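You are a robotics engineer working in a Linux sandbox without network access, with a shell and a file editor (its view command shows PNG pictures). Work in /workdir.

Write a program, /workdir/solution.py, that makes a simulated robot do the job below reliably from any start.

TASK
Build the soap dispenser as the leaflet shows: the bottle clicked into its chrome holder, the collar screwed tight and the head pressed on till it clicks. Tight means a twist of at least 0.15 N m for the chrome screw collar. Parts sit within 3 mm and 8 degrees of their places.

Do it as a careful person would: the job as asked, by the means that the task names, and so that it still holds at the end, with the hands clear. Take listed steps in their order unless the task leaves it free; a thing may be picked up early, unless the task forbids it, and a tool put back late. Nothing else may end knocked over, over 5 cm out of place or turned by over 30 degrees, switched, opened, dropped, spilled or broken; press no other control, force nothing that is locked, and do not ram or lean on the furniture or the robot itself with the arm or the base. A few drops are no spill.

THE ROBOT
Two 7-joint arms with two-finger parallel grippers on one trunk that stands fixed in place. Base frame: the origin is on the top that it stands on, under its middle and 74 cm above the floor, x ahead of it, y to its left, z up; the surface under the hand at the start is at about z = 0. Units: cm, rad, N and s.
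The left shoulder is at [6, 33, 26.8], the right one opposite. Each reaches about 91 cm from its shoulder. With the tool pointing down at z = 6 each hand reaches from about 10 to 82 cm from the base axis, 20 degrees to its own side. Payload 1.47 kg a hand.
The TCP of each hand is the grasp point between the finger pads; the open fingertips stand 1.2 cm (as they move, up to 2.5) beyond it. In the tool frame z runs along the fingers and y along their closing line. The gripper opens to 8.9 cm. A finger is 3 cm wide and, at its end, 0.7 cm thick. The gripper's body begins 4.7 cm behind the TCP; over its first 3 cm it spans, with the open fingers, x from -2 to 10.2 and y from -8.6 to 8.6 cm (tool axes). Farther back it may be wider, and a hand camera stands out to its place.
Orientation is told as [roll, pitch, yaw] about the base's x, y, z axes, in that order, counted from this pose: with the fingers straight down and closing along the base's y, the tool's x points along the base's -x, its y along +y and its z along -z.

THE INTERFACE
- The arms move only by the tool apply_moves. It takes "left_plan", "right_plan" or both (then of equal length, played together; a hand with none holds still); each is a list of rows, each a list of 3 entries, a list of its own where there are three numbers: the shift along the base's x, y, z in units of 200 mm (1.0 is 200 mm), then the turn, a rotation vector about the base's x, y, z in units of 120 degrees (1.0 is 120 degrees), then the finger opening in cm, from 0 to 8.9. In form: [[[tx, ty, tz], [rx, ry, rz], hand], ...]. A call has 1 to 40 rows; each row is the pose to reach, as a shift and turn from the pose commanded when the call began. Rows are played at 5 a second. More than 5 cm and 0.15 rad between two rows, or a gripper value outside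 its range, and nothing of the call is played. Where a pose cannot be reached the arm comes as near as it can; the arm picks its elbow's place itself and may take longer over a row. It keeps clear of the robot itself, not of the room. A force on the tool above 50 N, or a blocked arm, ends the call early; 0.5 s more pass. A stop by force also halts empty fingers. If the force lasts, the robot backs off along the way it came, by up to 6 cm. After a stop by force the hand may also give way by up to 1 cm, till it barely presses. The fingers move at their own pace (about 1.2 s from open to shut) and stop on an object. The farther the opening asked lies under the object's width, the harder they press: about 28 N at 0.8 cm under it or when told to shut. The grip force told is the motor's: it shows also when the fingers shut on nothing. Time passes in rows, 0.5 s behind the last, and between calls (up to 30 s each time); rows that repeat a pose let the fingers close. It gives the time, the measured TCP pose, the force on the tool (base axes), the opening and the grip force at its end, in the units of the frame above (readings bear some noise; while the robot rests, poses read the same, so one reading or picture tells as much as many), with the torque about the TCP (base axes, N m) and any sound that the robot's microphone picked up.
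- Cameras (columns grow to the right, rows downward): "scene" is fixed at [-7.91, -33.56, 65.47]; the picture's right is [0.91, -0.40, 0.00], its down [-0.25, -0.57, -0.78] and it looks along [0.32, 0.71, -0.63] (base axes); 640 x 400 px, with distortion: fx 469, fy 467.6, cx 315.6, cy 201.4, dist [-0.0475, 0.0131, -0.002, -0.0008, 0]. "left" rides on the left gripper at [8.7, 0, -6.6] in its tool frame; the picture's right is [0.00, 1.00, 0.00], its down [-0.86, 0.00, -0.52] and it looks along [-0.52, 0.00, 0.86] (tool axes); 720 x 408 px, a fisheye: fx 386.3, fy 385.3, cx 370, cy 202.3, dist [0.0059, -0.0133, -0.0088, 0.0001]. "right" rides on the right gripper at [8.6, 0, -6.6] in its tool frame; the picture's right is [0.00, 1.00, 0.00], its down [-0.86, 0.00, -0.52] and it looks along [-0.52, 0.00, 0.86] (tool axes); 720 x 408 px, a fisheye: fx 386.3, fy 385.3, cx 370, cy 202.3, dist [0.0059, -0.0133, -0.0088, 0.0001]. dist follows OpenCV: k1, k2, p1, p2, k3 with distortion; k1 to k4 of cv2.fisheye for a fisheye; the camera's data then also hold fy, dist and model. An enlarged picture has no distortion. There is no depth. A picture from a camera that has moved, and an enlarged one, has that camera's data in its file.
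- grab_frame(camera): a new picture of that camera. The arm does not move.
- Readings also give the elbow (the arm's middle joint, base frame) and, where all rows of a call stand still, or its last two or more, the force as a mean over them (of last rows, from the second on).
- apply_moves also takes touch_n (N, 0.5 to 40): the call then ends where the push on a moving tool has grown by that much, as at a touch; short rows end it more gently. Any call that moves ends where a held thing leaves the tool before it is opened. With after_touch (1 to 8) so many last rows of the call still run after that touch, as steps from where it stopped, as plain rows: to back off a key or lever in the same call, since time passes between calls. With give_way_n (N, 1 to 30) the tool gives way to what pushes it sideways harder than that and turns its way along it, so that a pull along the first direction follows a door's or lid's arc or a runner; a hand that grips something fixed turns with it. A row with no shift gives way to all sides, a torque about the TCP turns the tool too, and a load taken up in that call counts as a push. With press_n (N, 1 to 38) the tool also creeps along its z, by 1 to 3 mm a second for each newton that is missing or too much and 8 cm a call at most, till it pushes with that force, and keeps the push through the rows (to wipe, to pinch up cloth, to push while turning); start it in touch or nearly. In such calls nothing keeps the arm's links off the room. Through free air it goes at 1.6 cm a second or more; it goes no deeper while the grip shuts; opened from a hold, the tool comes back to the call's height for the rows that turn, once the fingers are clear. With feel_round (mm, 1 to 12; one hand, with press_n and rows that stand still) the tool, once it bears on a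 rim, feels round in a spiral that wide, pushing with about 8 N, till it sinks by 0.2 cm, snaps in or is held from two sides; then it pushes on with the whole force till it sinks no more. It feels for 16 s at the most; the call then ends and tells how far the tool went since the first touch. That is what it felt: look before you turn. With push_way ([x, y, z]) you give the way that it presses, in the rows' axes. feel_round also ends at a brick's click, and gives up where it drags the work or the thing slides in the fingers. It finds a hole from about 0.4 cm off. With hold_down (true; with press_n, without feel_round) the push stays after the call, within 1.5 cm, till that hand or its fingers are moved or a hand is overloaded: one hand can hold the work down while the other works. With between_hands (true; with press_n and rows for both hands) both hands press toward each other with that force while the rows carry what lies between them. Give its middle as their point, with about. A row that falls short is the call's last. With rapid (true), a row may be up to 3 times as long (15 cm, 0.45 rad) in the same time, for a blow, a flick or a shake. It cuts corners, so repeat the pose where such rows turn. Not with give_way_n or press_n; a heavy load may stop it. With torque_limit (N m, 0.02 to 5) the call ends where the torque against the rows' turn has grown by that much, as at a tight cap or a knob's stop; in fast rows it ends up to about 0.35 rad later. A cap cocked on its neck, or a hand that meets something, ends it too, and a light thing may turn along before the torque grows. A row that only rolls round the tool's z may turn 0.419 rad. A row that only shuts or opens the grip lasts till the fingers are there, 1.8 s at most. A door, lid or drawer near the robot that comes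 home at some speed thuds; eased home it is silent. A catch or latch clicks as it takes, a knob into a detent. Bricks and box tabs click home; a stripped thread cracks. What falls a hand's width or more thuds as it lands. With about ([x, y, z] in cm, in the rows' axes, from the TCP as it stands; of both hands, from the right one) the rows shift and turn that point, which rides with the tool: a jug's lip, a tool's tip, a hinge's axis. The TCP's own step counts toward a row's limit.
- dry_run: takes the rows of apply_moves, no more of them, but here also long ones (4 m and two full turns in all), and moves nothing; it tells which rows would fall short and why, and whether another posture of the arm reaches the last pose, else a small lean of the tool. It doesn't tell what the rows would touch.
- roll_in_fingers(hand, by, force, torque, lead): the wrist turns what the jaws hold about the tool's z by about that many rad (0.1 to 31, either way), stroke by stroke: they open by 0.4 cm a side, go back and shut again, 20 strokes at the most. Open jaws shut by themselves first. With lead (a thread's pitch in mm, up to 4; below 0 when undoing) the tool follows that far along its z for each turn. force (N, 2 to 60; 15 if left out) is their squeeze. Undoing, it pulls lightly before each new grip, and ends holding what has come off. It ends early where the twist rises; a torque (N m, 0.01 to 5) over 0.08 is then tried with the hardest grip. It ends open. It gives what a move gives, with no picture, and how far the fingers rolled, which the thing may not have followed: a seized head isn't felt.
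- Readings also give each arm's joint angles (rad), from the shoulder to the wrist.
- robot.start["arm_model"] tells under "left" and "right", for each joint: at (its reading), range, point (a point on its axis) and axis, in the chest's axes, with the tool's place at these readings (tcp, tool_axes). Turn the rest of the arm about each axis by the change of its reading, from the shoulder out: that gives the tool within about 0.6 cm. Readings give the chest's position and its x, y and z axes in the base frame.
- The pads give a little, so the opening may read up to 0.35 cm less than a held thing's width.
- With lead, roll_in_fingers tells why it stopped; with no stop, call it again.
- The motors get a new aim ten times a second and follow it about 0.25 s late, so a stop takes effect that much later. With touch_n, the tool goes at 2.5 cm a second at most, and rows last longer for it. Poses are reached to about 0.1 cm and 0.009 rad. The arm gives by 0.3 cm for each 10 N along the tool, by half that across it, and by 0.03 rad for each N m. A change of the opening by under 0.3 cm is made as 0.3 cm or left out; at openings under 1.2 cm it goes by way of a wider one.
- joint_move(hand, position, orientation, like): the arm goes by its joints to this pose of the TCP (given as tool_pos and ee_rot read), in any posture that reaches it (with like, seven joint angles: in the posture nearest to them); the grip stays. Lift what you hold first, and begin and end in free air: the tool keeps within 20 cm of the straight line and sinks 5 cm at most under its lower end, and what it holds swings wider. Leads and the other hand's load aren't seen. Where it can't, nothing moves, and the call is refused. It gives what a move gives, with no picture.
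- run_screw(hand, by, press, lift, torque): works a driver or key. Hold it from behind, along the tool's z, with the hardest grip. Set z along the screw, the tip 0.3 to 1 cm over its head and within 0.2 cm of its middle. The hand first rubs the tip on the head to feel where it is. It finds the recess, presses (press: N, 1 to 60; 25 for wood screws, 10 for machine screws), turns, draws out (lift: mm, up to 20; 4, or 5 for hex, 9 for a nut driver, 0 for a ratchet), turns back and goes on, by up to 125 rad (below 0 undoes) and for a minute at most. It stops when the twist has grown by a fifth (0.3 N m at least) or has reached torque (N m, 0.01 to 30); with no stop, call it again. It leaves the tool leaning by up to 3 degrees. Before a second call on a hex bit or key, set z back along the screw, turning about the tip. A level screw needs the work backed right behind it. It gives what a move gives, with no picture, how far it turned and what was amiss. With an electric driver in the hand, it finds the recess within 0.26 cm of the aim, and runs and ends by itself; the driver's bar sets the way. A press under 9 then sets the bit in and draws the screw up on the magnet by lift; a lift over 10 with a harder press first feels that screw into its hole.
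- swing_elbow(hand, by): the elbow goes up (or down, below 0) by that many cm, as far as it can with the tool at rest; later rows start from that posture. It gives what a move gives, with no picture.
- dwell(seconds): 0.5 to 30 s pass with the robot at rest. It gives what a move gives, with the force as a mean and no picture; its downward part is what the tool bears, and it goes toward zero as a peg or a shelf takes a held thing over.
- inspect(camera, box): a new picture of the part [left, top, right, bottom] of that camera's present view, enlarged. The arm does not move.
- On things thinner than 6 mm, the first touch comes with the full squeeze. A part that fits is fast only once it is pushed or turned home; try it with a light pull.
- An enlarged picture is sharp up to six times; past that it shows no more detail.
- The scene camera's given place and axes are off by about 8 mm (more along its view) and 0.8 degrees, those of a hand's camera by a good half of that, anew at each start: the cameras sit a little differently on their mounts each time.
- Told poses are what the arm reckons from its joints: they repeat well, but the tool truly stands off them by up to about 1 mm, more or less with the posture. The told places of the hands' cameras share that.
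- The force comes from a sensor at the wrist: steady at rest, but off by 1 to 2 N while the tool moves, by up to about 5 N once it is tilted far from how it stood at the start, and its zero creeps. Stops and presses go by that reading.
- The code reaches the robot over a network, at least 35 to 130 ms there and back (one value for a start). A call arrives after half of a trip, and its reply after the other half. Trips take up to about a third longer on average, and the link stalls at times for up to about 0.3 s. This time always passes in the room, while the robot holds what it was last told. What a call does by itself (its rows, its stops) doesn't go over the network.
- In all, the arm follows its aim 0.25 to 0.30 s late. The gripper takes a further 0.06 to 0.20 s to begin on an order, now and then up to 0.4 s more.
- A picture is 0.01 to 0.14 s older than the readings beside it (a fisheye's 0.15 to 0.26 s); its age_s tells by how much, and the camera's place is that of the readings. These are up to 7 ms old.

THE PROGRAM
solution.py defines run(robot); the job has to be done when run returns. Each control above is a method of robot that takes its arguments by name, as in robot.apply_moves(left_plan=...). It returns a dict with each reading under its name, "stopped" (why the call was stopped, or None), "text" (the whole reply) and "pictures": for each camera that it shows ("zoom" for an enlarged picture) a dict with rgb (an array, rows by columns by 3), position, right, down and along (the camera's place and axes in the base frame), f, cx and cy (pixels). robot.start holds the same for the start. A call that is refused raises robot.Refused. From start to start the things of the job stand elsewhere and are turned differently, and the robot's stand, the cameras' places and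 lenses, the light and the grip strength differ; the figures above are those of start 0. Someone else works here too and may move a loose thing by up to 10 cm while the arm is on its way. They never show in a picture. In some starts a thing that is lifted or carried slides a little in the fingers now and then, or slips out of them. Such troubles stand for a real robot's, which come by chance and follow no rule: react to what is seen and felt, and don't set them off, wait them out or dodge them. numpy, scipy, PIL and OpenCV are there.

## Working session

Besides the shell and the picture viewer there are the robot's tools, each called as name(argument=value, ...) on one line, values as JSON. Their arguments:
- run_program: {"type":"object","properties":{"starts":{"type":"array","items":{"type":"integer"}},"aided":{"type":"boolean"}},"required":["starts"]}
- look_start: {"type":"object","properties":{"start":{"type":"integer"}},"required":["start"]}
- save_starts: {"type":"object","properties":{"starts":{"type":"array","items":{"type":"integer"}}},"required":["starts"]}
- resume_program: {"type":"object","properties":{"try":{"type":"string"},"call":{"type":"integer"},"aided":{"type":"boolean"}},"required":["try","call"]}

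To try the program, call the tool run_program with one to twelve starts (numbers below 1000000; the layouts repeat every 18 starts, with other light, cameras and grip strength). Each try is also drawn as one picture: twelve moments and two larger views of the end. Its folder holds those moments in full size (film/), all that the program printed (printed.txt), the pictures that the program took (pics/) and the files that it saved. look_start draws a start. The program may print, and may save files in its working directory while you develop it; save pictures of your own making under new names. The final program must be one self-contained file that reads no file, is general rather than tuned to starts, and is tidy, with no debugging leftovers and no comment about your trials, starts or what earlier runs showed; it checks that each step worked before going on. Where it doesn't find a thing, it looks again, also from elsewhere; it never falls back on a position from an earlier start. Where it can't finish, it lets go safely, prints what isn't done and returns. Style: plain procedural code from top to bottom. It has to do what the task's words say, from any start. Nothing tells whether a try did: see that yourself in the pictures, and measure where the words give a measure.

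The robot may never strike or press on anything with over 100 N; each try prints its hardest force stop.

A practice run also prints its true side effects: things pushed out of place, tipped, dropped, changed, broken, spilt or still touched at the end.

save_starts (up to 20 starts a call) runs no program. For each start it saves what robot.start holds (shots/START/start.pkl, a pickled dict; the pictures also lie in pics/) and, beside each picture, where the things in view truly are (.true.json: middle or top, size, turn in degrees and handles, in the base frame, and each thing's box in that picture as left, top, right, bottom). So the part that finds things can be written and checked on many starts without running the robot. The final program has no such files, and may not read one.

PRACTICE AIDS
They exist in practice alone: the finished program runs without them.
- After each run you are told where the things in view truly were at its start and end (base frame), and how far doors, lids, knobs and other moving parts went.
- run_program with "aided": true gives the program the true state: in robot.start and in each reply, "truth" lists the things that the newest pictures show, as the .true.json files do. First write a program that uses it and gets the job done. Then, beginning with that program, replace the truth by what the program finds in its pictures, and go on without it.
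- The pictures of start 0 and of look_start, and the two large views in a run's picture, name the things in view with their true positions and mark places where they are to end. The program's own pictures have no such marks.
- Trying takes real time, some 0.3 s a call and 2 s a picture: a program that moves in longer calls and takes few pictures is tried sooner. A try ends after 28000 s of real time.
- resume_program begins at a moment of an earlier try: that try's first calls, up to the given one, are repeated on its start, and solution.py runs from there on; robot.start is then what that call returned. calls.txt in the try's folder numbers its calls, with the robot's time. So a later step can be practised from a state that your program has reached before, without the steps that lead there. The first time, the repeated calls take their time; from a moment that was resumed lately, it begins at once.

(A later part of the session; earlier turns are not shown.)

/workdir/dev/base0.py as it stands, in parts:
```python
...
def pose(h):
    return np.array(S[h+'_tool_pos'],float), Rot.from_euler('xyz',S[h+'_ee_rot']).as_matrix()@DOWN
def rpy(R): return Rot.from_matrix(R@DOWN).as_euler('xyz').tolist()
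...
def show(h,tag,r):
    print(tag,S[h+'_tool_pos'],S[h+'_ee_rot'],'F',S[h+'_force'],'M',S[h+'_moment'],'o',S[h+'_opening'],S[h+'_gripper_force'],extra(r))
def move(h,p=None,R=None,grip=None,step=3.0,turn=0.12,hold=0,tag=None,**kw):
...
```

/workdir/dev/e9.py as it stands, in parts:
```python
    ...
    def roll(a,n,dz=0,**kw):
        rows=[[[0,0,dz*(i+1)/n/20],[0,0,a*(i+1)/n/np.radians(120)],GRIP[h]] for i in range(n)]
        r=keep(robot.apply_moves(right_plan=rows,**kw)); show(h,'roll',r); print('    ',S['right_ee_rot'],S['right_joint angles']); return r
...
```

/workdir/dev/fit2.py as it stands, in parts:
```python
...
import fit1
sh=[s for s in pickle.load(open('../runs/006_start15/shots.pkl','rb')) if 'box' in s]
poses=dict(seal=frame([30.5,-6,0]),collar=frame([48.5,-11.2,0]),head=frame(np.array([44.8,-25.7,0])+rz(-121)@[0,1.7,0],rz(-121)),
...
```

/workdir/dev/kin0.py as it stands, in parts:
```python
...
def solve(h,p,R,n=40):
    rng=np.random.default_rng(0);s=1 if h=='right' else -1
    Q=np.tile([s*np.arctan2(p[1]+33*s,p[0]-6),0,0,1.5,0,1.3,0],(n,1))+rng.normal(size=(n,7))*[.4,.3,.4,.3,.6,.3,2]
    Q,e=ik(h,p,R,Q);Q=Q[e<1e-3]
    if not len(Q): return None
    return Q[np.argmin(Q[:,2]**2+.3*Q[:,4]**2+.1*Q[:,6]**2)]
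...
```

```bash
mkdir -p /workdir/dev/src; cd /workdir/dev/src; cat > a_basics.py <<'EOF'
"""Builds the soap dispenser: bottle, seal, chamber, ball, spring, piston, collar, head.

The parts are found by fitting the edges of their shapes to pictures of the hand cameras.
Grasps are chosen with a model of the arms and of everything that was seen on the table.
Lengths are in cm, angles in rad, forces in N. A pose is a 4 x 4 matrix.
"""
import re

import cv2
import numpy as np
from scipy.spatial import cKDTree
from scipy.spatial.transform import Rotation

EYE = np.eye(4)
X, Y, UP = np.eye(3)
FINGERS_DOWN = np.diag([-1.0, 1.0, -1.0])
SIDE = {"left": 1, "right": -1}
DEGREE = np.pi / 180

state = {}      # the robot, its latest readings and what it has heard
mounts = {}     # hand -> pose of its camera in the tool frame
places = {}     # thing -> its pose as last seen
random = np.random.default_rng(0)


# ---------------------------------------------------------------- poses

def turn(vector):
    return Rotation.from_rotvec(vector).as_matrix()


def turn_vector(matrix):
    return Rotation.from_matrix(matrix).as_rotvec()


def length(v):
    return np.linalg.norm(v, axis=-1)


def unit(v):
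    return v / (length(v)[..., None] + 1e-12)


def frame(position=(0, 0, 0), axes=EYE[:3, :3]):
    """A pose, or an array of poses."""
    position, axes = np.asarray(position, float), np.asarray(axes)
    pose = np.zeros(np.broadcast_shapes(position.shape[:-1], axes.shape[:-2]) + (4, 4))
    pose[..., :3, :3], pose[..., :3, 3], pose[..., 3, 3] = axes, position, 1
    return pose


def inverse(pose):
    axes = pose[..., :3, :3].swapaxes(-1, -2)
    return frame(-(axes @ pose[..., :3, 3:])[..., 0], axes)


def put(pose, points):
    return points @ pose[..., :3, :3].swapaxes(-1, -2) + pose[..., None, :3, 3]


def shifted(pose, by):
    return frame(by) @ pose


def yawed(angles):
    return frame(axes=turn(np.multiply.outer(angles, UP)))


def nudged(pose, change, height=0.0):
    """The pose, shifted by change[:3] and turned by change[3:] about a point of its own z axis."""
    pivot = frame(height * UP)
    moved = pose @ pivot
    moved = frame(moved[..., :3, 3] + change[..., :3], turn(change[..., 3:6]) @ moved[..., :3, :3])
    return moved @ inverse(pivot)


def tilt(pose):
    return np.arccos(np.clip(pose[..., 2, 2], -1, 1))


EOF
cat > b_shapes.py <<'EOF'
# ---------------------------------------------------------------- shapes

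def loft(levels, sides=32, at=EYE):
    """A grid of surface points through levels (radius, z) or (half x, half y, corner radius, z)."""
    angle = (np.arange(sides) + 0.5) * 2 * np.pi / sides
    c, s = np.cos(angle), np.sin(angle)
    rings = []
    for level in levels:
        x, y, r, z = level if len(level) == 4 else (level[0], level[0], *level)
        rings.append(np.c_[np.sign(c) * (x - r) + r * c, np.sign(s) * (y - r) + r * s, 0 * c + z])
    return put(at, np.array(rings))


def square(half, corner, z):
    return half, half, corner, z


def post(x, y, radius, low, high):
    return loft([(0, low), (radius, low), (radius, high), (0, high)], 16, frame([x, y, 0]))


def block(low, high, at=EYE):
    x, y, z = (np.array(high) - low) / 2
    return loft([(0, -z), (x, y, 0, -z), (x, y, 0, z), (0, z)], 4, at @ frame(np.add(low, high) / 2))


def wire(path, radius, across):
    """A grid of surface points round a path that never runs along the direction 'across'."""
    path = np.array(path, float)
    z = unit(np.gradient(path, axis=0))
    y = unit(np.cross(z, across))
    rings = loft([(radius, 0)], 14, frame(path, np.stack([np.cross(y, z), y, z], -1)))
    return np.concatenate([0 * rings[:1] + path[0], rings, 0 * rings[:1] + path[-1]])


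def solid(grids, spacing=0.15):
    """The faces of the grids, and points along their edges with the normals on either side."""
    faces, edges = [], []
    for grid in grids:
        beside = np.roll(grid, -1, 1)
        corners = [grid[:-1], beside[:-1], beside[1:], grid[1:]]
        normal = unit(np.cross(corners[2] - corners[0], corners[3] - corners[1]))
        faces.append(np.stack(corners + [normal], 2).reshape(-1, 5, 3))
        for end, axis in ((corners[1], 0), (corners[3], 1)):
            edges.append(np.stack([corners[0], end, normal, np.roll(normal, 1, axis)], 2).reshape(-1, 4, 3))
    faces, edges = np.vstack(faces), np.vstack(edges)
    count = np.ceil(length(edges[:, 1] - edges[:, 0]) / spacing - 0.02).astype(int)
    share = np.concatenate([(np.arange(n) + 0.5) / n for n in count[count > 0]])
    start, end, one, other = np.repeat(edges, count, 0).swapaxes(0, 1)
    points = start + share[:, None] * (end - start)
    return dict(faces=faces[:, :4], normals=faces[:, 4], points=points, tangents=unit(end - start),
                one=one, other=other, sharp=(one * other).sum(1) < 0.88,
                height=points[:, 2].max(), sketches={})


def coil_path():
    turns = np.linspace(0, 9, 9 * 16 + 1)
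    z = np.interp(turns, [0, 1, 8, 9], [0.065, 0.2, 2.4, 2.535])
    return np.c_[0.725 * np.cos(2 * np.pi * turns), 0.725 * np.sin(2 * np.pi * turns), z]


LEAFLET_SLOPE = frame(axes=turn(54 * DEGREE * X))
SHAPES = {
    "holder": solid([
        loft([(0, 0), square(3.79, 1.83, 0), square(3.79, 1.83, 0.4), square(3.64, 1.68, 0.55), (0, 0.55)]),
        loft([square(2.94, 1.34, 2.91), square(3.39, 1.64, 2.91), square(3.39, 1.64, 3.76),
              square(3.29, 1.54, 3.88), square(3.14, 1.54, 3.88), square(2.94, 1.34, 3.68),
              square(2.94, 1.34, 2.91)]),
        block([-5.8, -1.19, 0], [5.8, 1.19, 0.33]),
        post(4.89, 0, 0.48, 0, 0.62), post(-4.89, 0, 0.48, 0, 0.62),
        post(3.19, 0, 0.19, 0.2, 3.6), post(-3.19, 0, 0.19, 0.2, 3.6),
        post(0, 3.19, 0.19, 0.2, 3.6), post(0, -3.19, 0.19, 0.2, 3.6)], 0.25),
    "bottle": solid([loft([(0, 0), square(2.59, 1.05, 0), square(2.9, 1.35, 0.23), square(2.9, 1.35, 8.53),
                           (1.85, 9.65), (1.85, 11.4), (1.55, 11.4), (1.55, 9), (0, 9)])], 0.2),
    "seal": solid([loft([(1.155, 0), (1.39, 0), (1.48, 0.1), (1.48, 0.6), (1.9, 0.6), (1.9, 0.9),
                         (1.275, 0.9), (1.155, 0.77), (1.155, 0)])]),
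    "chamber": solid([loft([(0, 0), (0.264, 0), (0.264, 5.69), (1.107, 6.33), (1.107, 10.69), (1.7, 10.69),
                            (1.7, 11), (1.0, 11), (0.848, 10.87), (0.848, 7), (0, 6.3)])]),
    "ball": solid([loft([(0.55 * np.sin(a), 0.55 - 0.55 * np.cos(a)) for a in np.linspace(0, np.pi, 17)])]),
    "spring": solid([wire(coil_path(), 0.065, UP)], 0.3),
    "piston": solid([loft([(0, 0), (0.38, 0), (0.5, 0.12), (0.5, 0.5), (0.8, 0.5), (0.8, 1.6), (0.72, 1.7),
                           (0.49, 1.7), (0.49, 5.78), (0.4, 5.78), (0.4, 6.67), (0.28, 6.8), (0, 6.8)])]),
    "collar": solid([loft([(2.0, 0), (2.275, 0), (2.275, 2.37), (2.125, 2.53), (0.86, 2.53), (0.86, 3.32),
                           (0.8, 3.4), (0.545, 3.4), (0.545, 2.25), (2.0, 2.25), (2.0, 0)])]),
    "head": solid([loft([(0, 0), (0.845, 0), (0.845, 2.52), (1.563, 2.52), (1.563, 2.65), (1.42, 2.8), (0, 2.8)]),
                   wire([(0, -0.5, 2.0), (0, -2.49, 1.83), (0, -3.77, 1.61), (0, -4.71, 1.07)], 0.25, X)]),
    "board": solid([block([-9.5, -4.5, 0], [9.5, 4.5, 0.8]), post(6.5, 2.0, 1.5, 0.8, 8.8),
                    post(-7.0, -2.4, 0.6, 0.8, 1.95), post(-4.2, 2.2, 1.1, 0.8, 1.9)], 0.4),
    "leaflet": solid([block([-21, 0, -0.2], [21, 32.7, 0], LEAFLET_SLOPE)], 0.6),
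}


def fingertip(opening):
    """How far the fingertips stand beyond the TCP: the fingers swing on links 5.5 cm long."""
    return np.sqrt(5.5 ** 2 - (opening / 2 - 0.9) ** 2) - 2.96


def finger_shape(opening):
    grids = []
    for side in (-1, 1):
        at = frame([0, side * opening / 2, fingertip(opening) - 2], turn(-side * np.pi / 2 * X))
        grids.append(loft([(0, 0), (1.43, 1.9, 0.25, 0), (1.43, 1.9, 0.25, 0.21), (1.5, 2, 0.25, 0.21),
                           (1.5, 2, 0.25, 0.72), (0, 0.72)], 16, at))
    return solid(grids)


def hand_boxes(opening):
    """Low and high corners of the boxes that enclose a hand, in its tool frame; fingers first."""
    half, tip = opening / 2, fingertip(opening)
    boxes = []
    for x, y, low, high in ((1.5, 0.72, 4.0, 0), (1.0, 1.25, 4.0, 0.9), (1.6, 2.8, 5.5, 4.0)):
        boxes.append([[-x, half, tip - low], [x, half + y, tip - high]])
        boxes.append([[-x, -half - y, tip - low], [x, -half, tip - high]])
    knuckle = 5.4 + 0.36 * opening
    return np.array(boxes + [
        [[-1.6, -knuckle, -9], [1.6, knuckle, min(tip - 5.5, -3.9)]],
        [[-2.7, -5.1, -9], [2.7, 5.1, -4.7]],
        [[-3.8, -5.1, -28.5], [3.8, 5.1, -9]],
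        [[-5.6, -1.7, -12.8], [8, 1.7, -8]],
        [[7.3, -2.1, -10], [11, 2.1, -6.4]]])


EOF
cat > c_vision.py <<'EOF'
# ---------------------------------------------------------------- edges in pictures

def prepared(raw, hand, tool, opening):
    """A picture with its gradients, and with a depth map of what is known to block the view."""
    shade = cv2.GaussianBlur(np.log(raw["rgb"].astype(np.float32) + 25), (0, 0), 0.8)
    return dict(rgb=raw["rgb"], f=raw["f"], centre=np.array([raw["cx"], raw["cy"]], np.float32) - 0.5,
                hand=hand, tool=tool, opening=opening, depth=np.full(shade.shape[:2], np.inf, np.float32),
                dx=cv2.Sobel(shade, -1, 1, 0, scale=0.125), dy=cv2.Sobel(shade, -1, 0, 1, scale=0.125))


def to_camera(picture):
    return inverse(picture["tool"] @ mounts[picture["hand"]])


def pixels(picture, points):
    return points[..., :2] * (picture["f"] / np.maximum(points[..., 2:], 0.5)) + picture["centre"]


def cover(picture, faces):
    """Enters faces, given in the camera's frame, into the picture's depth map."""
    faces = faces[faces[..., 2].min(1) > 0.5]
    for face in faces[np.argsort(-faces[..., 2].max(1))]:
        cv2.fillConvexPoly(picture["depth"], np.int32(pixels(picture, face).round()), float(face[:, 2].max()))


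def cover_hand(picture):
    boxes = solid([block(low, high) for low, high in hand_boxes(picture["opening"])[:8]], 100)
    cover(picture, put(inverse(mounts[picture["hand"]]), boxes["faces"]))


def in_view(picture, points):
    """Rows and columns of points in the camera's frame, and whether the picture shows them."""
    rows, columns = picture["depth"].shape
    spot = (pixels(picture, points) + 0.5).astype(np.int32)
    row, column = spot[..., 1].clip(2, rows - 3), spot[..., 0].clip(2, columns - 3)
    shown = (row == spot[..., 1]) & (column == spot[..., 0]) & (points[..., 2] > 1)
    return row, column, shown & (points[..., 2] < picture["depth"][row, column])


def visible_edges(shape, eye):
    """Indices of the shape's outline and crease points that none of its faces hides from the eye."""
    rays = shape["points"] - eye
    one, other = (rays * shape["one"]).sum(1) < 0, (rays * shape["other"]).sum(1) < 0
    index = np.nonzero((one != other) | (shape["sharp"] & one))[0]
    offset = ((shape["faces"][:, 0] - eye) * shape["normals"]).sum(1)
    facing = offset < 0
    corners, rays = shape["faces"][facing] - eye, np.float32(rays[index])
    hidden = rays @ np.float32(shape["normals"][facing].T) < np.float32(offset[facing] - 0.01)
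    for k in range(4):
        hidden &= rays @ np.float32(np.cross(corners[:, k - 1], corners[:, k]).T) <= 0
    return index[~hidden.any(1)]


def edge_offsets(picture, shape, pose, reach):
    """Seeks the picture's edges beside those of a shape, whose pose is in the camera's frame.

    Gives the shape's points, their normals in the picture, and each edge's offset and weight.
    Normals and offsets are scaled so that the reach counts as one.
    """
    index = visible_edges(shape, inverse(pose)[:3, 3])
    index = index[in_view(picture, put(pose, shape["points"][index]))[2]]
    if len(index) < 8:
        return np.zeros((0, 3)), np.zeros((0, 2)), np.zeros(0), np.zeros(0)
    points = put(pose, shape["points"][index])
    spot = pixels(picture, points)
    along = unit(pixels(picture, points + 0.01 * shape["tangents"][index] @ pose[:3, :3].T) - spot)
    normal = np.c_[-along[:, 1], along[:, 0]]
    reach = max(2.0, reach * picture["f"] / points[:, 2].mean())
    steps = np.arange(-int(reach) - 1, int(reach) + 2)
    lines = np.float32(spot[:, None] + steps[:, None] * normal[:, None])
    dx, dy = (cv2.remap(picture[key], lines, None, cv2.INTER_LINEAR) for key in ("dx", "dy"))
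    nx, ny = normal.T[..., None, None]
    across, askew = length(dx * nx + dy * ny), length(dy * nx - dx * ny)[:, 1:-1]
    before, here, after = across[:, :-2], across[:, 1:-1], across[:, 2:]
    weight = ((here >= before) & (here > after) & (here > 2 * askew)) * here ** 2 / (here ** 2 + 0.012 ** 2)
    best = np.arange(len(index)), (weight * here ** 0.3 * np.exp(-1.5 * (steps[1:-1] / reach) ** 2)).argmax(1)
    between = 0.5 * (before - after)[best] / ((before - 2 * here + after)[best] - 1e-9)
    return points, normal / reach, (steps[best[1] + 1] + between.clip(-0.5, 0.5)) / reach, weight[best]


def adjust(sightings, spread, reaches):
    """The change that best lays shapes on their edges; sightings(change) lists (picture, shape, pose)."""
    change, prior = np.zeros(len(spread)), 1 / (np.square(spread) + 1e-12)
    for reach in reaches:
        normal_matrix, pull = np.diag(prior), -prior * change
        varied = [sightings(change + 1e-4 * step) for step in np.eye(len(change))]
        for k, (picture, shape, pose) in enumerate(sightings(change)):
            points, normal, offset, weight = edge_offsets(picture, shape, pose, reach)
            moved = put(np.array([other[k][2] for other in varied]) @ inverse(pose), points)
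            slope = ((pixels(picture, moved) - pixels(picture, points)) * normal).sum(2) / 1e-4
            weight = weight / (1 + (offset / 0.4) ** 2)
            normal_matrix += slope * weight @ slope.T
            pull += slope @ (weight * offset)
        change = change + np.linalg.solve(normal_matrix, pull)
    return change


def agreement(name, pose, pictures):
    """The share of the thing's edges that the pictures show just where they belong."""
    found = []
    for picture in pictures:
        offset, weight = edge_offsets(picture, SHAPES[name], to_camera(picture) @ pose, 0.06)[2:]
        found.extend(weight * (abs(offset) < 0.55))
    return sum(found) / max(len(found), 20)


def fit(name, pose, pictures, spread, reach=0.2, axes=EYE):
    """Refines a thing's pose. Spread: how far it may shift along and turn about the given axes."""
    shape, local = SHAPES[name], inverse(axes) @ pose
    cameras = [to_camera(picture) @ axes for picture in pictures]

    def sightings(change):
        moved = nudged(local, change, shape["height"] / 2)
        return [(picture, shape, camera @ moved) for picture, camera in zip(pictures, cameras)]

    return axes @ nudged(local, adjust(sightings, spread, np.geomspace(reach, 0.04, 8)), shape["height"] / 2)


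EOF
cd ..; cat > lab.py <<'EOF'
import glob,pickle,time,sys,os,json
for f in sorted(glob.glob('/workdir/dev/src/*.py')): exec(compile(open(f).read(),f,'exec'))
np.set_printoptions(precision=3,suppress=True,linewidth=200)
M0=frame([8.65,0,-6.62],turn([-0.4252,-0.4252,1.5277]))
def topic(s):
    h=s['hand'];st=s['state']
    p=prepared(s,h,frame(st[h+'_tool_pos'],Rotation.from_euler('xyz',st[h+'_ee_rot']).as_matrix()@FINGERS_DOWN),st[h+'_opening']);p['tag']=s['tag'];return p
def draw(pic,items,size=400,crop=True,pad=.6):
    U=[]
    for shape,T in items:
        P=edge_offsets(pic,shape,to_camera(pic)@T,.1)[0];U.append(pixels(pic,P))
    uv=np.vstack(U)
    c,r=((uv.max(0)+uv.min(0))/2,(uv.max(0)-uv.min(0)).max()*pad) if crop and len(uv) else (np.array([360,360]),360)
    k=size/2/r
    im=cv2.warpAffine(pic['rgb'][:,:,::-1],np.array([[k,0,size/2-k*c[0]],[0,k,size/2-k*c[1]]]),(size,size),flags=cv2.INTER_CUBIC)
    for p in (uv-c)*k+size/2: cv2.circle(im,tuple(np.round(p*16).astype(int)),8,(0,0,255),-1,cv2.LINE_AA,4)
    return im
def tile(ims,cols,out='/workdir/pics/m.png'):
    ims=list(ims)+[np.zeros_like(ims[0])]*(-len(ims)%cols)
    cv2.imwrite(out,np.vstack([np.hstack(ims[i:i+cols]) for i in range(0,len(ims),cols)]))
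def layout(n):
    d=glob.glob(f'/workdir/runs/02[89]_start{n}')[0];S=pickle.load(open(d+'/shots.pkl','rb'));T={}
    for s in S:
        for t in s['state']['truth']: T[t['name'].split()[-1]+('L' if 'bag' in t['name'] and t['centre'][1]>0 else '')]=t
    return S,T,pickle.load(open(d+'/start.pkl','rb'))
def fingercal(pics):
    h=pics[0]['hand'];sh=[finger_shape(p['opening']) for p in pics]
    f=lambda x:[(p,s,inverse(nudged(M0,x))) for p,s in zip(pics,sh)]
    x=adjust(f,[.5]*3+[.01]*3,[1.2,1.2,.9,.9,.6,.6,.4,.4,.3,.2,.2,.1,.1,.05,.05,.03,.03]);mounts[h]=nudged(M0,x)
    q=[]
    for p,s,T in f(x):
        o,w=edge_offsets(p,s,T,.06)[2:];q.append(np.mean(w*(abs(o)<.55)))
    return x,np.array(q)
EOF
cat > /tmp/t.py <<'EOF'
exec(open('/workdir/dev/lab.py').read())
ims=[]
for n in range(9):
    S,T,st=layout(n)
    for h in SIDE:
        P=[topic(s) for s in S if s['hand']==h and s['tag']!='wide']
        x,q=fingercal(P[2:]);print(n,h,x,q)
        ims.append(draw(P[3],[(finger_shape(P[3]['opening']),P[3]['tool'])],250))
tile(ims,6)
EOF
time python /tmp/t.py
```

```text
0 left [-0.771 -0.05   0.091  0.003 -0.001 -0.004] [0.247 0.438 0.474]
0 right [-0.534 -0.044  0.012 -0.006 -0.002 -0.001] [0.409 0.508 0.564]
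1 left [ 0.346 -0.191 -0.546 -0.009  0.005 -0.001] [0.724 0.818 0.891]
1 right [-0.407 -0.333  0.014  0.002  0.002 -0.   ] [0.399 0.533 0.606]
2 left [-0.291 -0.117 -0.091  0.005 -0.005  0.011] [0.259 0.349 0.363]
2 right [-0.02  -0.045  0.432  0.003  0.012 -0.   ] [0.784 0.874 0.918]
3 left [-0.009 -0.284  0.116 -0.003  0.01   0.001] [0.675 0.882 0.903]
3 right [-0.412 -0.093 -0.22  -0.006  0.002 -0.002] [0.36  0.554 0.596]
4 left [ 0.366 -0.45  -0.03   0.     0.003 -0.004] [0.296 0.385 0.364]
4 right [ 0.415 -0.027 -0.65  -0.014  0.003 -0.01 ] [0.619 0.725 0.833]
5 left [ 0.271 -0.198 -0.081  0.005  0.001 -0.013] [0.382 0.526 0.608]
5 right [ 0.375  0.046 -0.56  -0.004  0.015 -0.001] [0.453 0.611 0.741]
6 left [ 0.029 -0.007  0.369 -0.004  0.007  0.001] [0.648 0.901 0.887]
6 right [-0.004  0.267  0.107 -0.006  0.007  0.009] [0.66  0.875 0.891]
7 left [-0.007  0.011 -0.297  0.003  0.004  0.   ] [0.746 0.834 0.855]
7 right [-0.34   0.166  0.067 -0.015 -0.007  0.001] [0.349 0.437 0.351]
8 left [-0.595  0.157  0.141 -0.002  0.001  0.003] [0.496 0.611 0.645]
8 right [-0.135 -0.337 -0.016  0.001  0.002  0.003] [0.265 0.454 0.41 ]
real	0m5.629s
user	0m5.644s
sys	0m0.266s
```

View /workdir/pics/m.png

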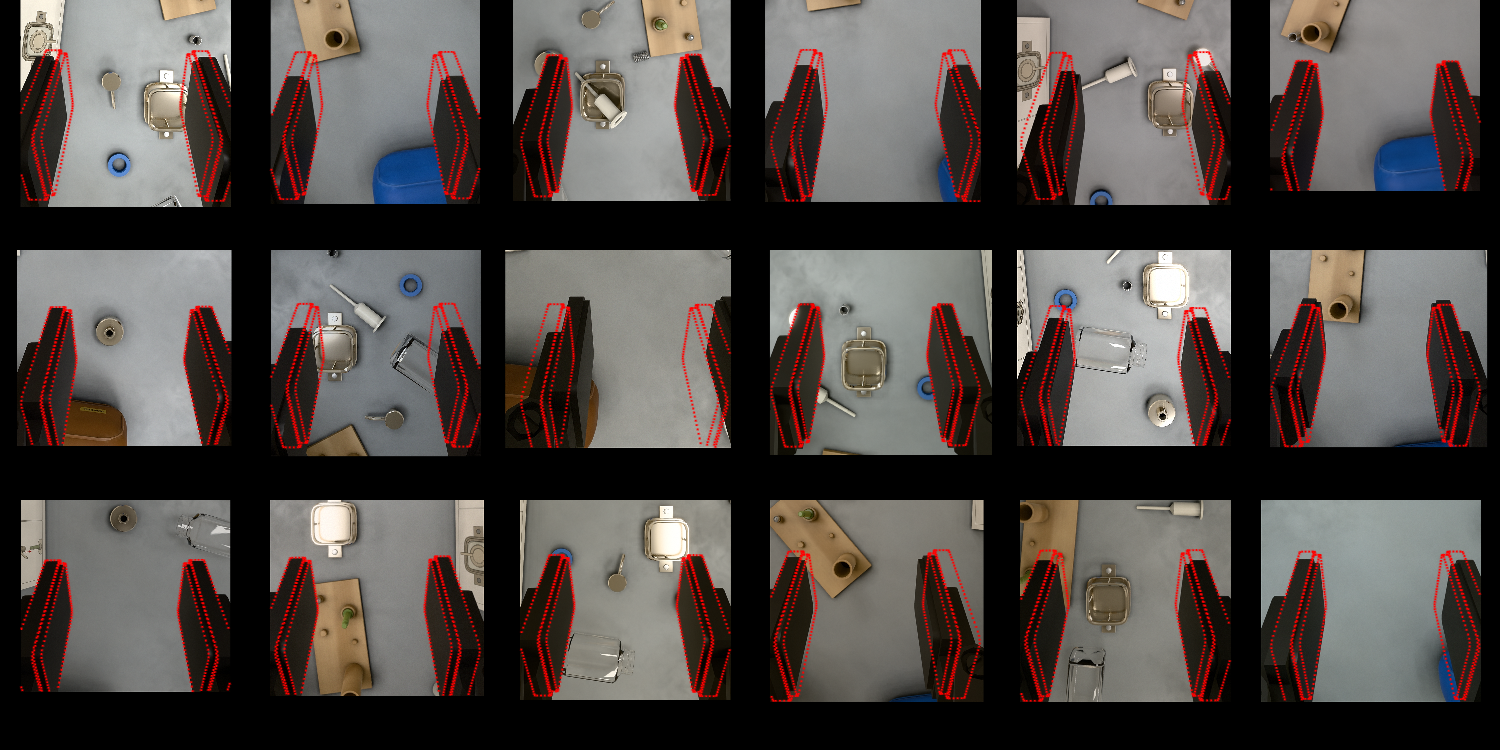

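```bash
cd /workdir; ls; ls dev dev/src; wc -l dev/src/* dev/*.py; cat dev/src/a_basics.py dev/src/b_shapes.py
```

```text
dev
pics
runs
shots
solution.py
start0
tools
dev:
am.py
ba0.py
base0.py
e1.py
e10.py
e11.py
e2.py
e3.py
e4.py
e5.py
e6.py
e7.py
e8.py
e9.py
fit1.py
fit2.py
fit3.py
geo0.py
kin0.py
lab.py
src
vis0.py

dev/src:
a_basics.py
b_shapes.py
c_vision.py
   80 dev/src/a_basics.py
  122 dev/src/b_shapes.py
  118 dev/src/c_vision.py
    1 dev/am.py
   68 dev/ba0.py
   88 dev/base0.py
   22 dev/e1.py
   21 dev/e10.py
   30 dev/e11.py
   37 dev/e2.py
   30 dev/e3.py
   21 dev/e4.py
   41 dev/e5.py
   13 dev/e6.py
   16 dev/e7.py
   32 dev/e8.py
   20 dev/e9.py
   19 dev/fit1.py
   25 dev/fit2.py
   25 dev/fit3.py
   47 dev/geo0.py
   29 dev/kin0.py
   33 dev/lab.py
   61 dev/vis0.py
  999 total
"""Builds the soap dispenser: bottle, seal, chamber, ball, spring, piston, collar, head.

The parts are found by fitting the edges of their shapes to pictures of the hand cameras.
Grasps are chosen with a model of the arms and of everything that was seen on the table.
Lengths are in cm, angles in rad, forces in N. A pose is a 4 x 4 matrix.
"""
import re

import cv2
import numpy as np
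from scipy.spatial import cKDTree
from scipy.spatial.transform import Rotation

EYE = np.eye(4)
X, Y, UP = np.eye(3)
FINGERS_DOWN = np.diag([-1.0, 1.0, -1.0])
SIDE = {"left": 1, "right": -1}
DEGREE = np.pi / 180

state = {}      # the robot, its latest readings and what it has heard
mounts = {}     # hand -> pose of its camera in the tool frame
places = {}     # thing -> its pose as last seen
random = np.random.default_rng(0)


# ---------------------------------------------------------------- poses

def turn(vector):
    return Rotation.from_rotvec(vector).as_matrix()


def turn_vector(matrix):
    return Rotation.from_matrix(matrix).as_rotvec()


def length(v):
    return np.linalg.norm(v, axis=-1)


def unit(v):
    return v / (length(v)[..., None] + 1e-12)


def frame(position=(0, 0, 0), axes=EYE[:3, :3]):
    """A pose, or an array of poses."""
    position, axes = np.asarray(position, float), np.asarray(axes)
    pose = np.zeros(np.broadcast_shapes(position.shape[:-1], axes.shape[:-2]) + (4, 4))
    pose[..., :3, :3], pose[..., :3, 3], pose[..., 3, 3] = axes, position, 1
    return pose


def inverse(pose):
    axes = pose[..., :3, :3].swapaxes(-1, -2)
    return frame(-(axes @ pose[..., :3, 3:])[..., 0], axes)


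def put(pose, points):
    return points @ pose[..., :3, :3].swapaxes(-1, -2) + pose[..., None, :3, 3]


def shifted(pose, by):
    return frame(by) @ pose


def yawed(angles):
    return frame(axes=turn(np.multiply.outer(angles, UP)))


def nudged(pose, change, height=0.0):
    """The pose, shifted by change[:3] and turned by change[3:] about a point of its own z axis."""
    pivot = frame(height * UP)
    moved = pose @ pivot
    moved = frame(moved[..., :3, 3] + change[..., :3], turn(change[..., 3:6]) @ moved[..., :3, :3])
    return moved @ inverse(pivot)


def tilt(pose):
    return np.arccos(np.clip(pose[..., 2, 2], -1, 1))


# ---------------------------------------------------------------- shapes

def loft(levels, sides=32, at=EYE):
    """A grid of surface points through levels (radius, z) or (half x, half y, corner radius, z)."""
    angle = (np.arange(sides) + 0.5) * 2 * np.pi / sides
    c, s = np.cos(angle), np.sin(angle)
    rings = []
    for level in levels:
        x, y, r, z = level if len(level) == 4 else (level[0], level[0], *level)
        rings.append(np.c_[np.sign(c) * (x - r) + r * c, np.sign(s) * (y - r) + r * s, 0 * c + z])
    return put(at, np.array(rings))


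def square(half, corner, z):
    return half, half, corner, z


def post(x, y, radius, low, high):
    return loft([(0, low), (radius, low), (radius, high), (0, high)], 16, frame([x, y, 0]))


def block(low, high, at=EYE):
    x, y, z = (np.array(high) - low) / 2
    return loft([(0, -z), (x, y, 0, -z), (x, y, 0, z), (0, z)], 4, at @ frame(np.add(low, high) / 2))


def wire(path, radius, across):
    """A grid of surface points round a path that never runs along the direction 'across'."""
    path = np.array(path, float)
    z = unit(np.gradient(path, axis=0))
    y = unit(np.cross(z, across))
    rings = loft([(radius, 0)], 14, frame(path, np.stack([np.cross(y, z), y, z], -1)))
    return np.concatenate([0 * rings[:1] + path[0], rings, 0 * rings[:1] + path[-1]])


def solid(grids, spacing=0.15):
    """The faces of the grids, and points along their edges with the normals on either side."""
    faces, edges = [], []
    for grid in grids:
        beside = np.roll(grid, -1, 1)
        corners = [grid[:-1], beside[:-1], beside[1:], grid[1:]]
        normal = unit(np.cross(corners[2] - corners[0], corners[3] - corners[1]))
        faces.append(np.stack(corners + [normal], 2).reshape(-1, 5, 3))
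        for end, axis in ((corners[1], 0), (corners[3], 1)):
            edges.append(np.stack([corners[0], end, normal, np.roll(normal, 1, axis)], 2).reshape(-1, 4, 3))
    faces, edges = np.vstack(faces), np.vstack(edges)
    count = np.ceil(length(edges[:, 1] - edges[:, 0]) / spacing - 0.02).astype(int)
    share = np.concatenate([(np.arange(n) + 0.5) / n for n in count[count > 0]])
    start, end, one, other = np.repeat(edges, count, 0).swapaxes(0, 1)
    points = start + share[:, None] * (end - start)
    return dict(faces=faces[:, :4], normals=faces[:, 4], points=points, tangents=unit(end - start),
                one=one, other=other, sharp=(one * other).sum(1) < 0.88,
                height=points[:, 2].max(), sketches={})


def coil_path():
    turns = np.linspace(0, 9, 9 * 16 + 1)
    z = np.interp(turns, [0, 1, 8, 9], [0.065, 0.2, 2.4, 2.535])
    return np.c_[0.725 * np.cos(2 * np.pi * turns), 0.725 * np.sin(2 * np.pi * turns), z]


LEAFLET_SLOPE = frame(axes=turn(54 * DEGREE * X))
SHAPES = {
    "holder": solid([
        loft([(0, 0), square(3.79, 1.83, 0), square(3.79, 1.83, 0.4), square(3.64, 1.68, 0.55), (0, 0.55)]),
        loft([square(2.94, 1.34, 2.91), square(3.39, 1.64, 2.91), square(3.39, 1.64, 3.76),
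              square(3.29, 1.54, 3.88), square(3.14, 1.54, 3.88), square(2.94, 1.34, 3.68),
              square(2.94, 1.34, 2.91)]),
        block([-5.8, -1.19, 0], [5.8, 1.19, 0.33]),
        post(4.89, 0, 0.48, 0, 0.62), post(-4.89, 0, 0.48, 0, 0.62),
        post(3.19, 0, 0.19, 0.2, 3.6), post(-3.19, 0, 0.19, 0.2, 3.6),
        post(0, 3.19, 0.19, 0.2, 3.6), post(0, -3.19, 0.19, 0.2, 3.6)], 0.25),
    "bottle": solid([loft([(0, 0), square(2.59, 1.05, 0), square(2.9, 1.35, 0.23), square(2.9, 1.35, 8.53),
                           (1.85, 9.65), (1.85, 11.4), (1.55, 11.4), (1.55, 9), (0, 9)])], 0.2),
    "seal": solid([loft([(1.155, 0), (1.39, 0), (1.48, 0.1), (1.48, 0.6), (1.9, 0.6), (1.9, 0.9),
                         (1.275, 0.9), (1.155, 0.77), (1.155, 0)])]),
    "chamber": solid([loft([(0, 0), (0.264, 0), (0.264, 5.69), (1.107, 6.33), (1.107, 10.69), (1.7, 10.69),
                            (1.7, 11), (1.0, 11), (0.848, 10.87), (0.848, 7), (0, 6.3)])]),
    "ball": solid([loft([(0.55 * np.sin(a), 0.55 - 0.55 * np.cos(a)) for a in np.linspace(0, np.pi, 17)])]),
    "spring": solid([wire(coil_path(), 0.065, UP)], 0.3),
    "piston": solid([loft([(0, 0), (0.38, 0), (0.5, 0.12), (0.5, 0.5), (0.8, 0.5), (0.8, 1.6), (0.72, 1.7),
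                           (0.49, 1.7), (0.49, 5.78), (0.4, 5.78), (0.4, 6.67), (0.28, 6.8), (0, 6.8)])]),
    "collar": solid([loft([(2.0, 0), (2.275, 0), (2.275, 2.37), (2.125, 2.53), (0.86, 2.53), (0.86, 3.32),
                           (0.8, 3.4), (0.545, 3.4), (0.545, 2.25), (2.0, 2.25), (2.0, 0)])]),
    "head": solid([loft([(0, 0), (0.845, 0), (0.845, 2.52), (1.563, 2.52), (1.563, 2.65), (1.42, 2.8), (0, 2.8)]),
                   wire([(0, -0.5, 2.0), (0, -2.49, 1.83), (0, -3.77, 1.61), (0, -4.71, 1.07)], 0.25, X)]),
    "board": solid([block([-9.5, -4.5, 0], [9.5, 4.5, 0.8]), post(6.5, 2.0, 1.5, 0.8, 8.8),
                    post(-7.0, -2.4, 0.6, 0.8, 1.95), post(-4.2, 2.2, 1.1, 0.8, 1.9)], 0.4),
    "leaflet": solid([block([-21, 0, -0.2], [21, 32.7, 0], LEAFLET_SLOPE)], 0.6),
}


def fingertip(opening):
    """How far the fingertips stand beyond the TCP: the fingers swing on links 5.5 cm long."""
    return np.sqrt(5.5 ** 2 - (opening / 2 - 0.9) ** 2) - 2.96


def finger_shape(opening):
    grids = []
    for side in (-1, 1):
        at = frame([0, side * opening / 2, fingertip(opening) - 2], turn(-side * np.pi / 2 * X))
        grids.append(loft([(0, 0), (1.43, 1.9, 0.25, 0), (1.43, 1.9, 0.25, 0.21), (1.5, 2, 0.25, 0.21),
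                           (1.5, 2, 0.25, 0.72), (0, 0.72)], 16, at))
    return solid(grids)


def hand_boxes(opening):
    """Low and high corners of the boxes that enclose a hand, in its tool frame; fingers first."""
    half, tip = opening / 2, fingertip(opening)
    boxes = []
    for x, y, low, high in ((1.5, 0.72, 4.0, 0), (1.0, 1.25, 4.0, 0.9), (1.6, 2.8, 5.5, 4.0)):
        boxes.append([[-x, half, tip - low], [x, half + y, tip - high]])
        boxes.append([[-x, -half - y, tip - low], [x, -half, tip - high]])
    knuckle = 5.4 + 0.36 * opening
    return np.array(boxes + [
        [[-1.6, -knuckle, -9], [1.6, knuckle, min(tip - 5.5, -3.9)]],
        [[-2.7, -5.1, -9], [2.7, 5.1, -4.7]],
        [[-3.8, -5.1, -28.5], [3.8, 5.1, -9]],
        [[-5.6, -1.7, -12.8], [8, 1.7, -8]],
        [[7.3, -2.1, -10], [11, 2.1, -6.4]]])
```

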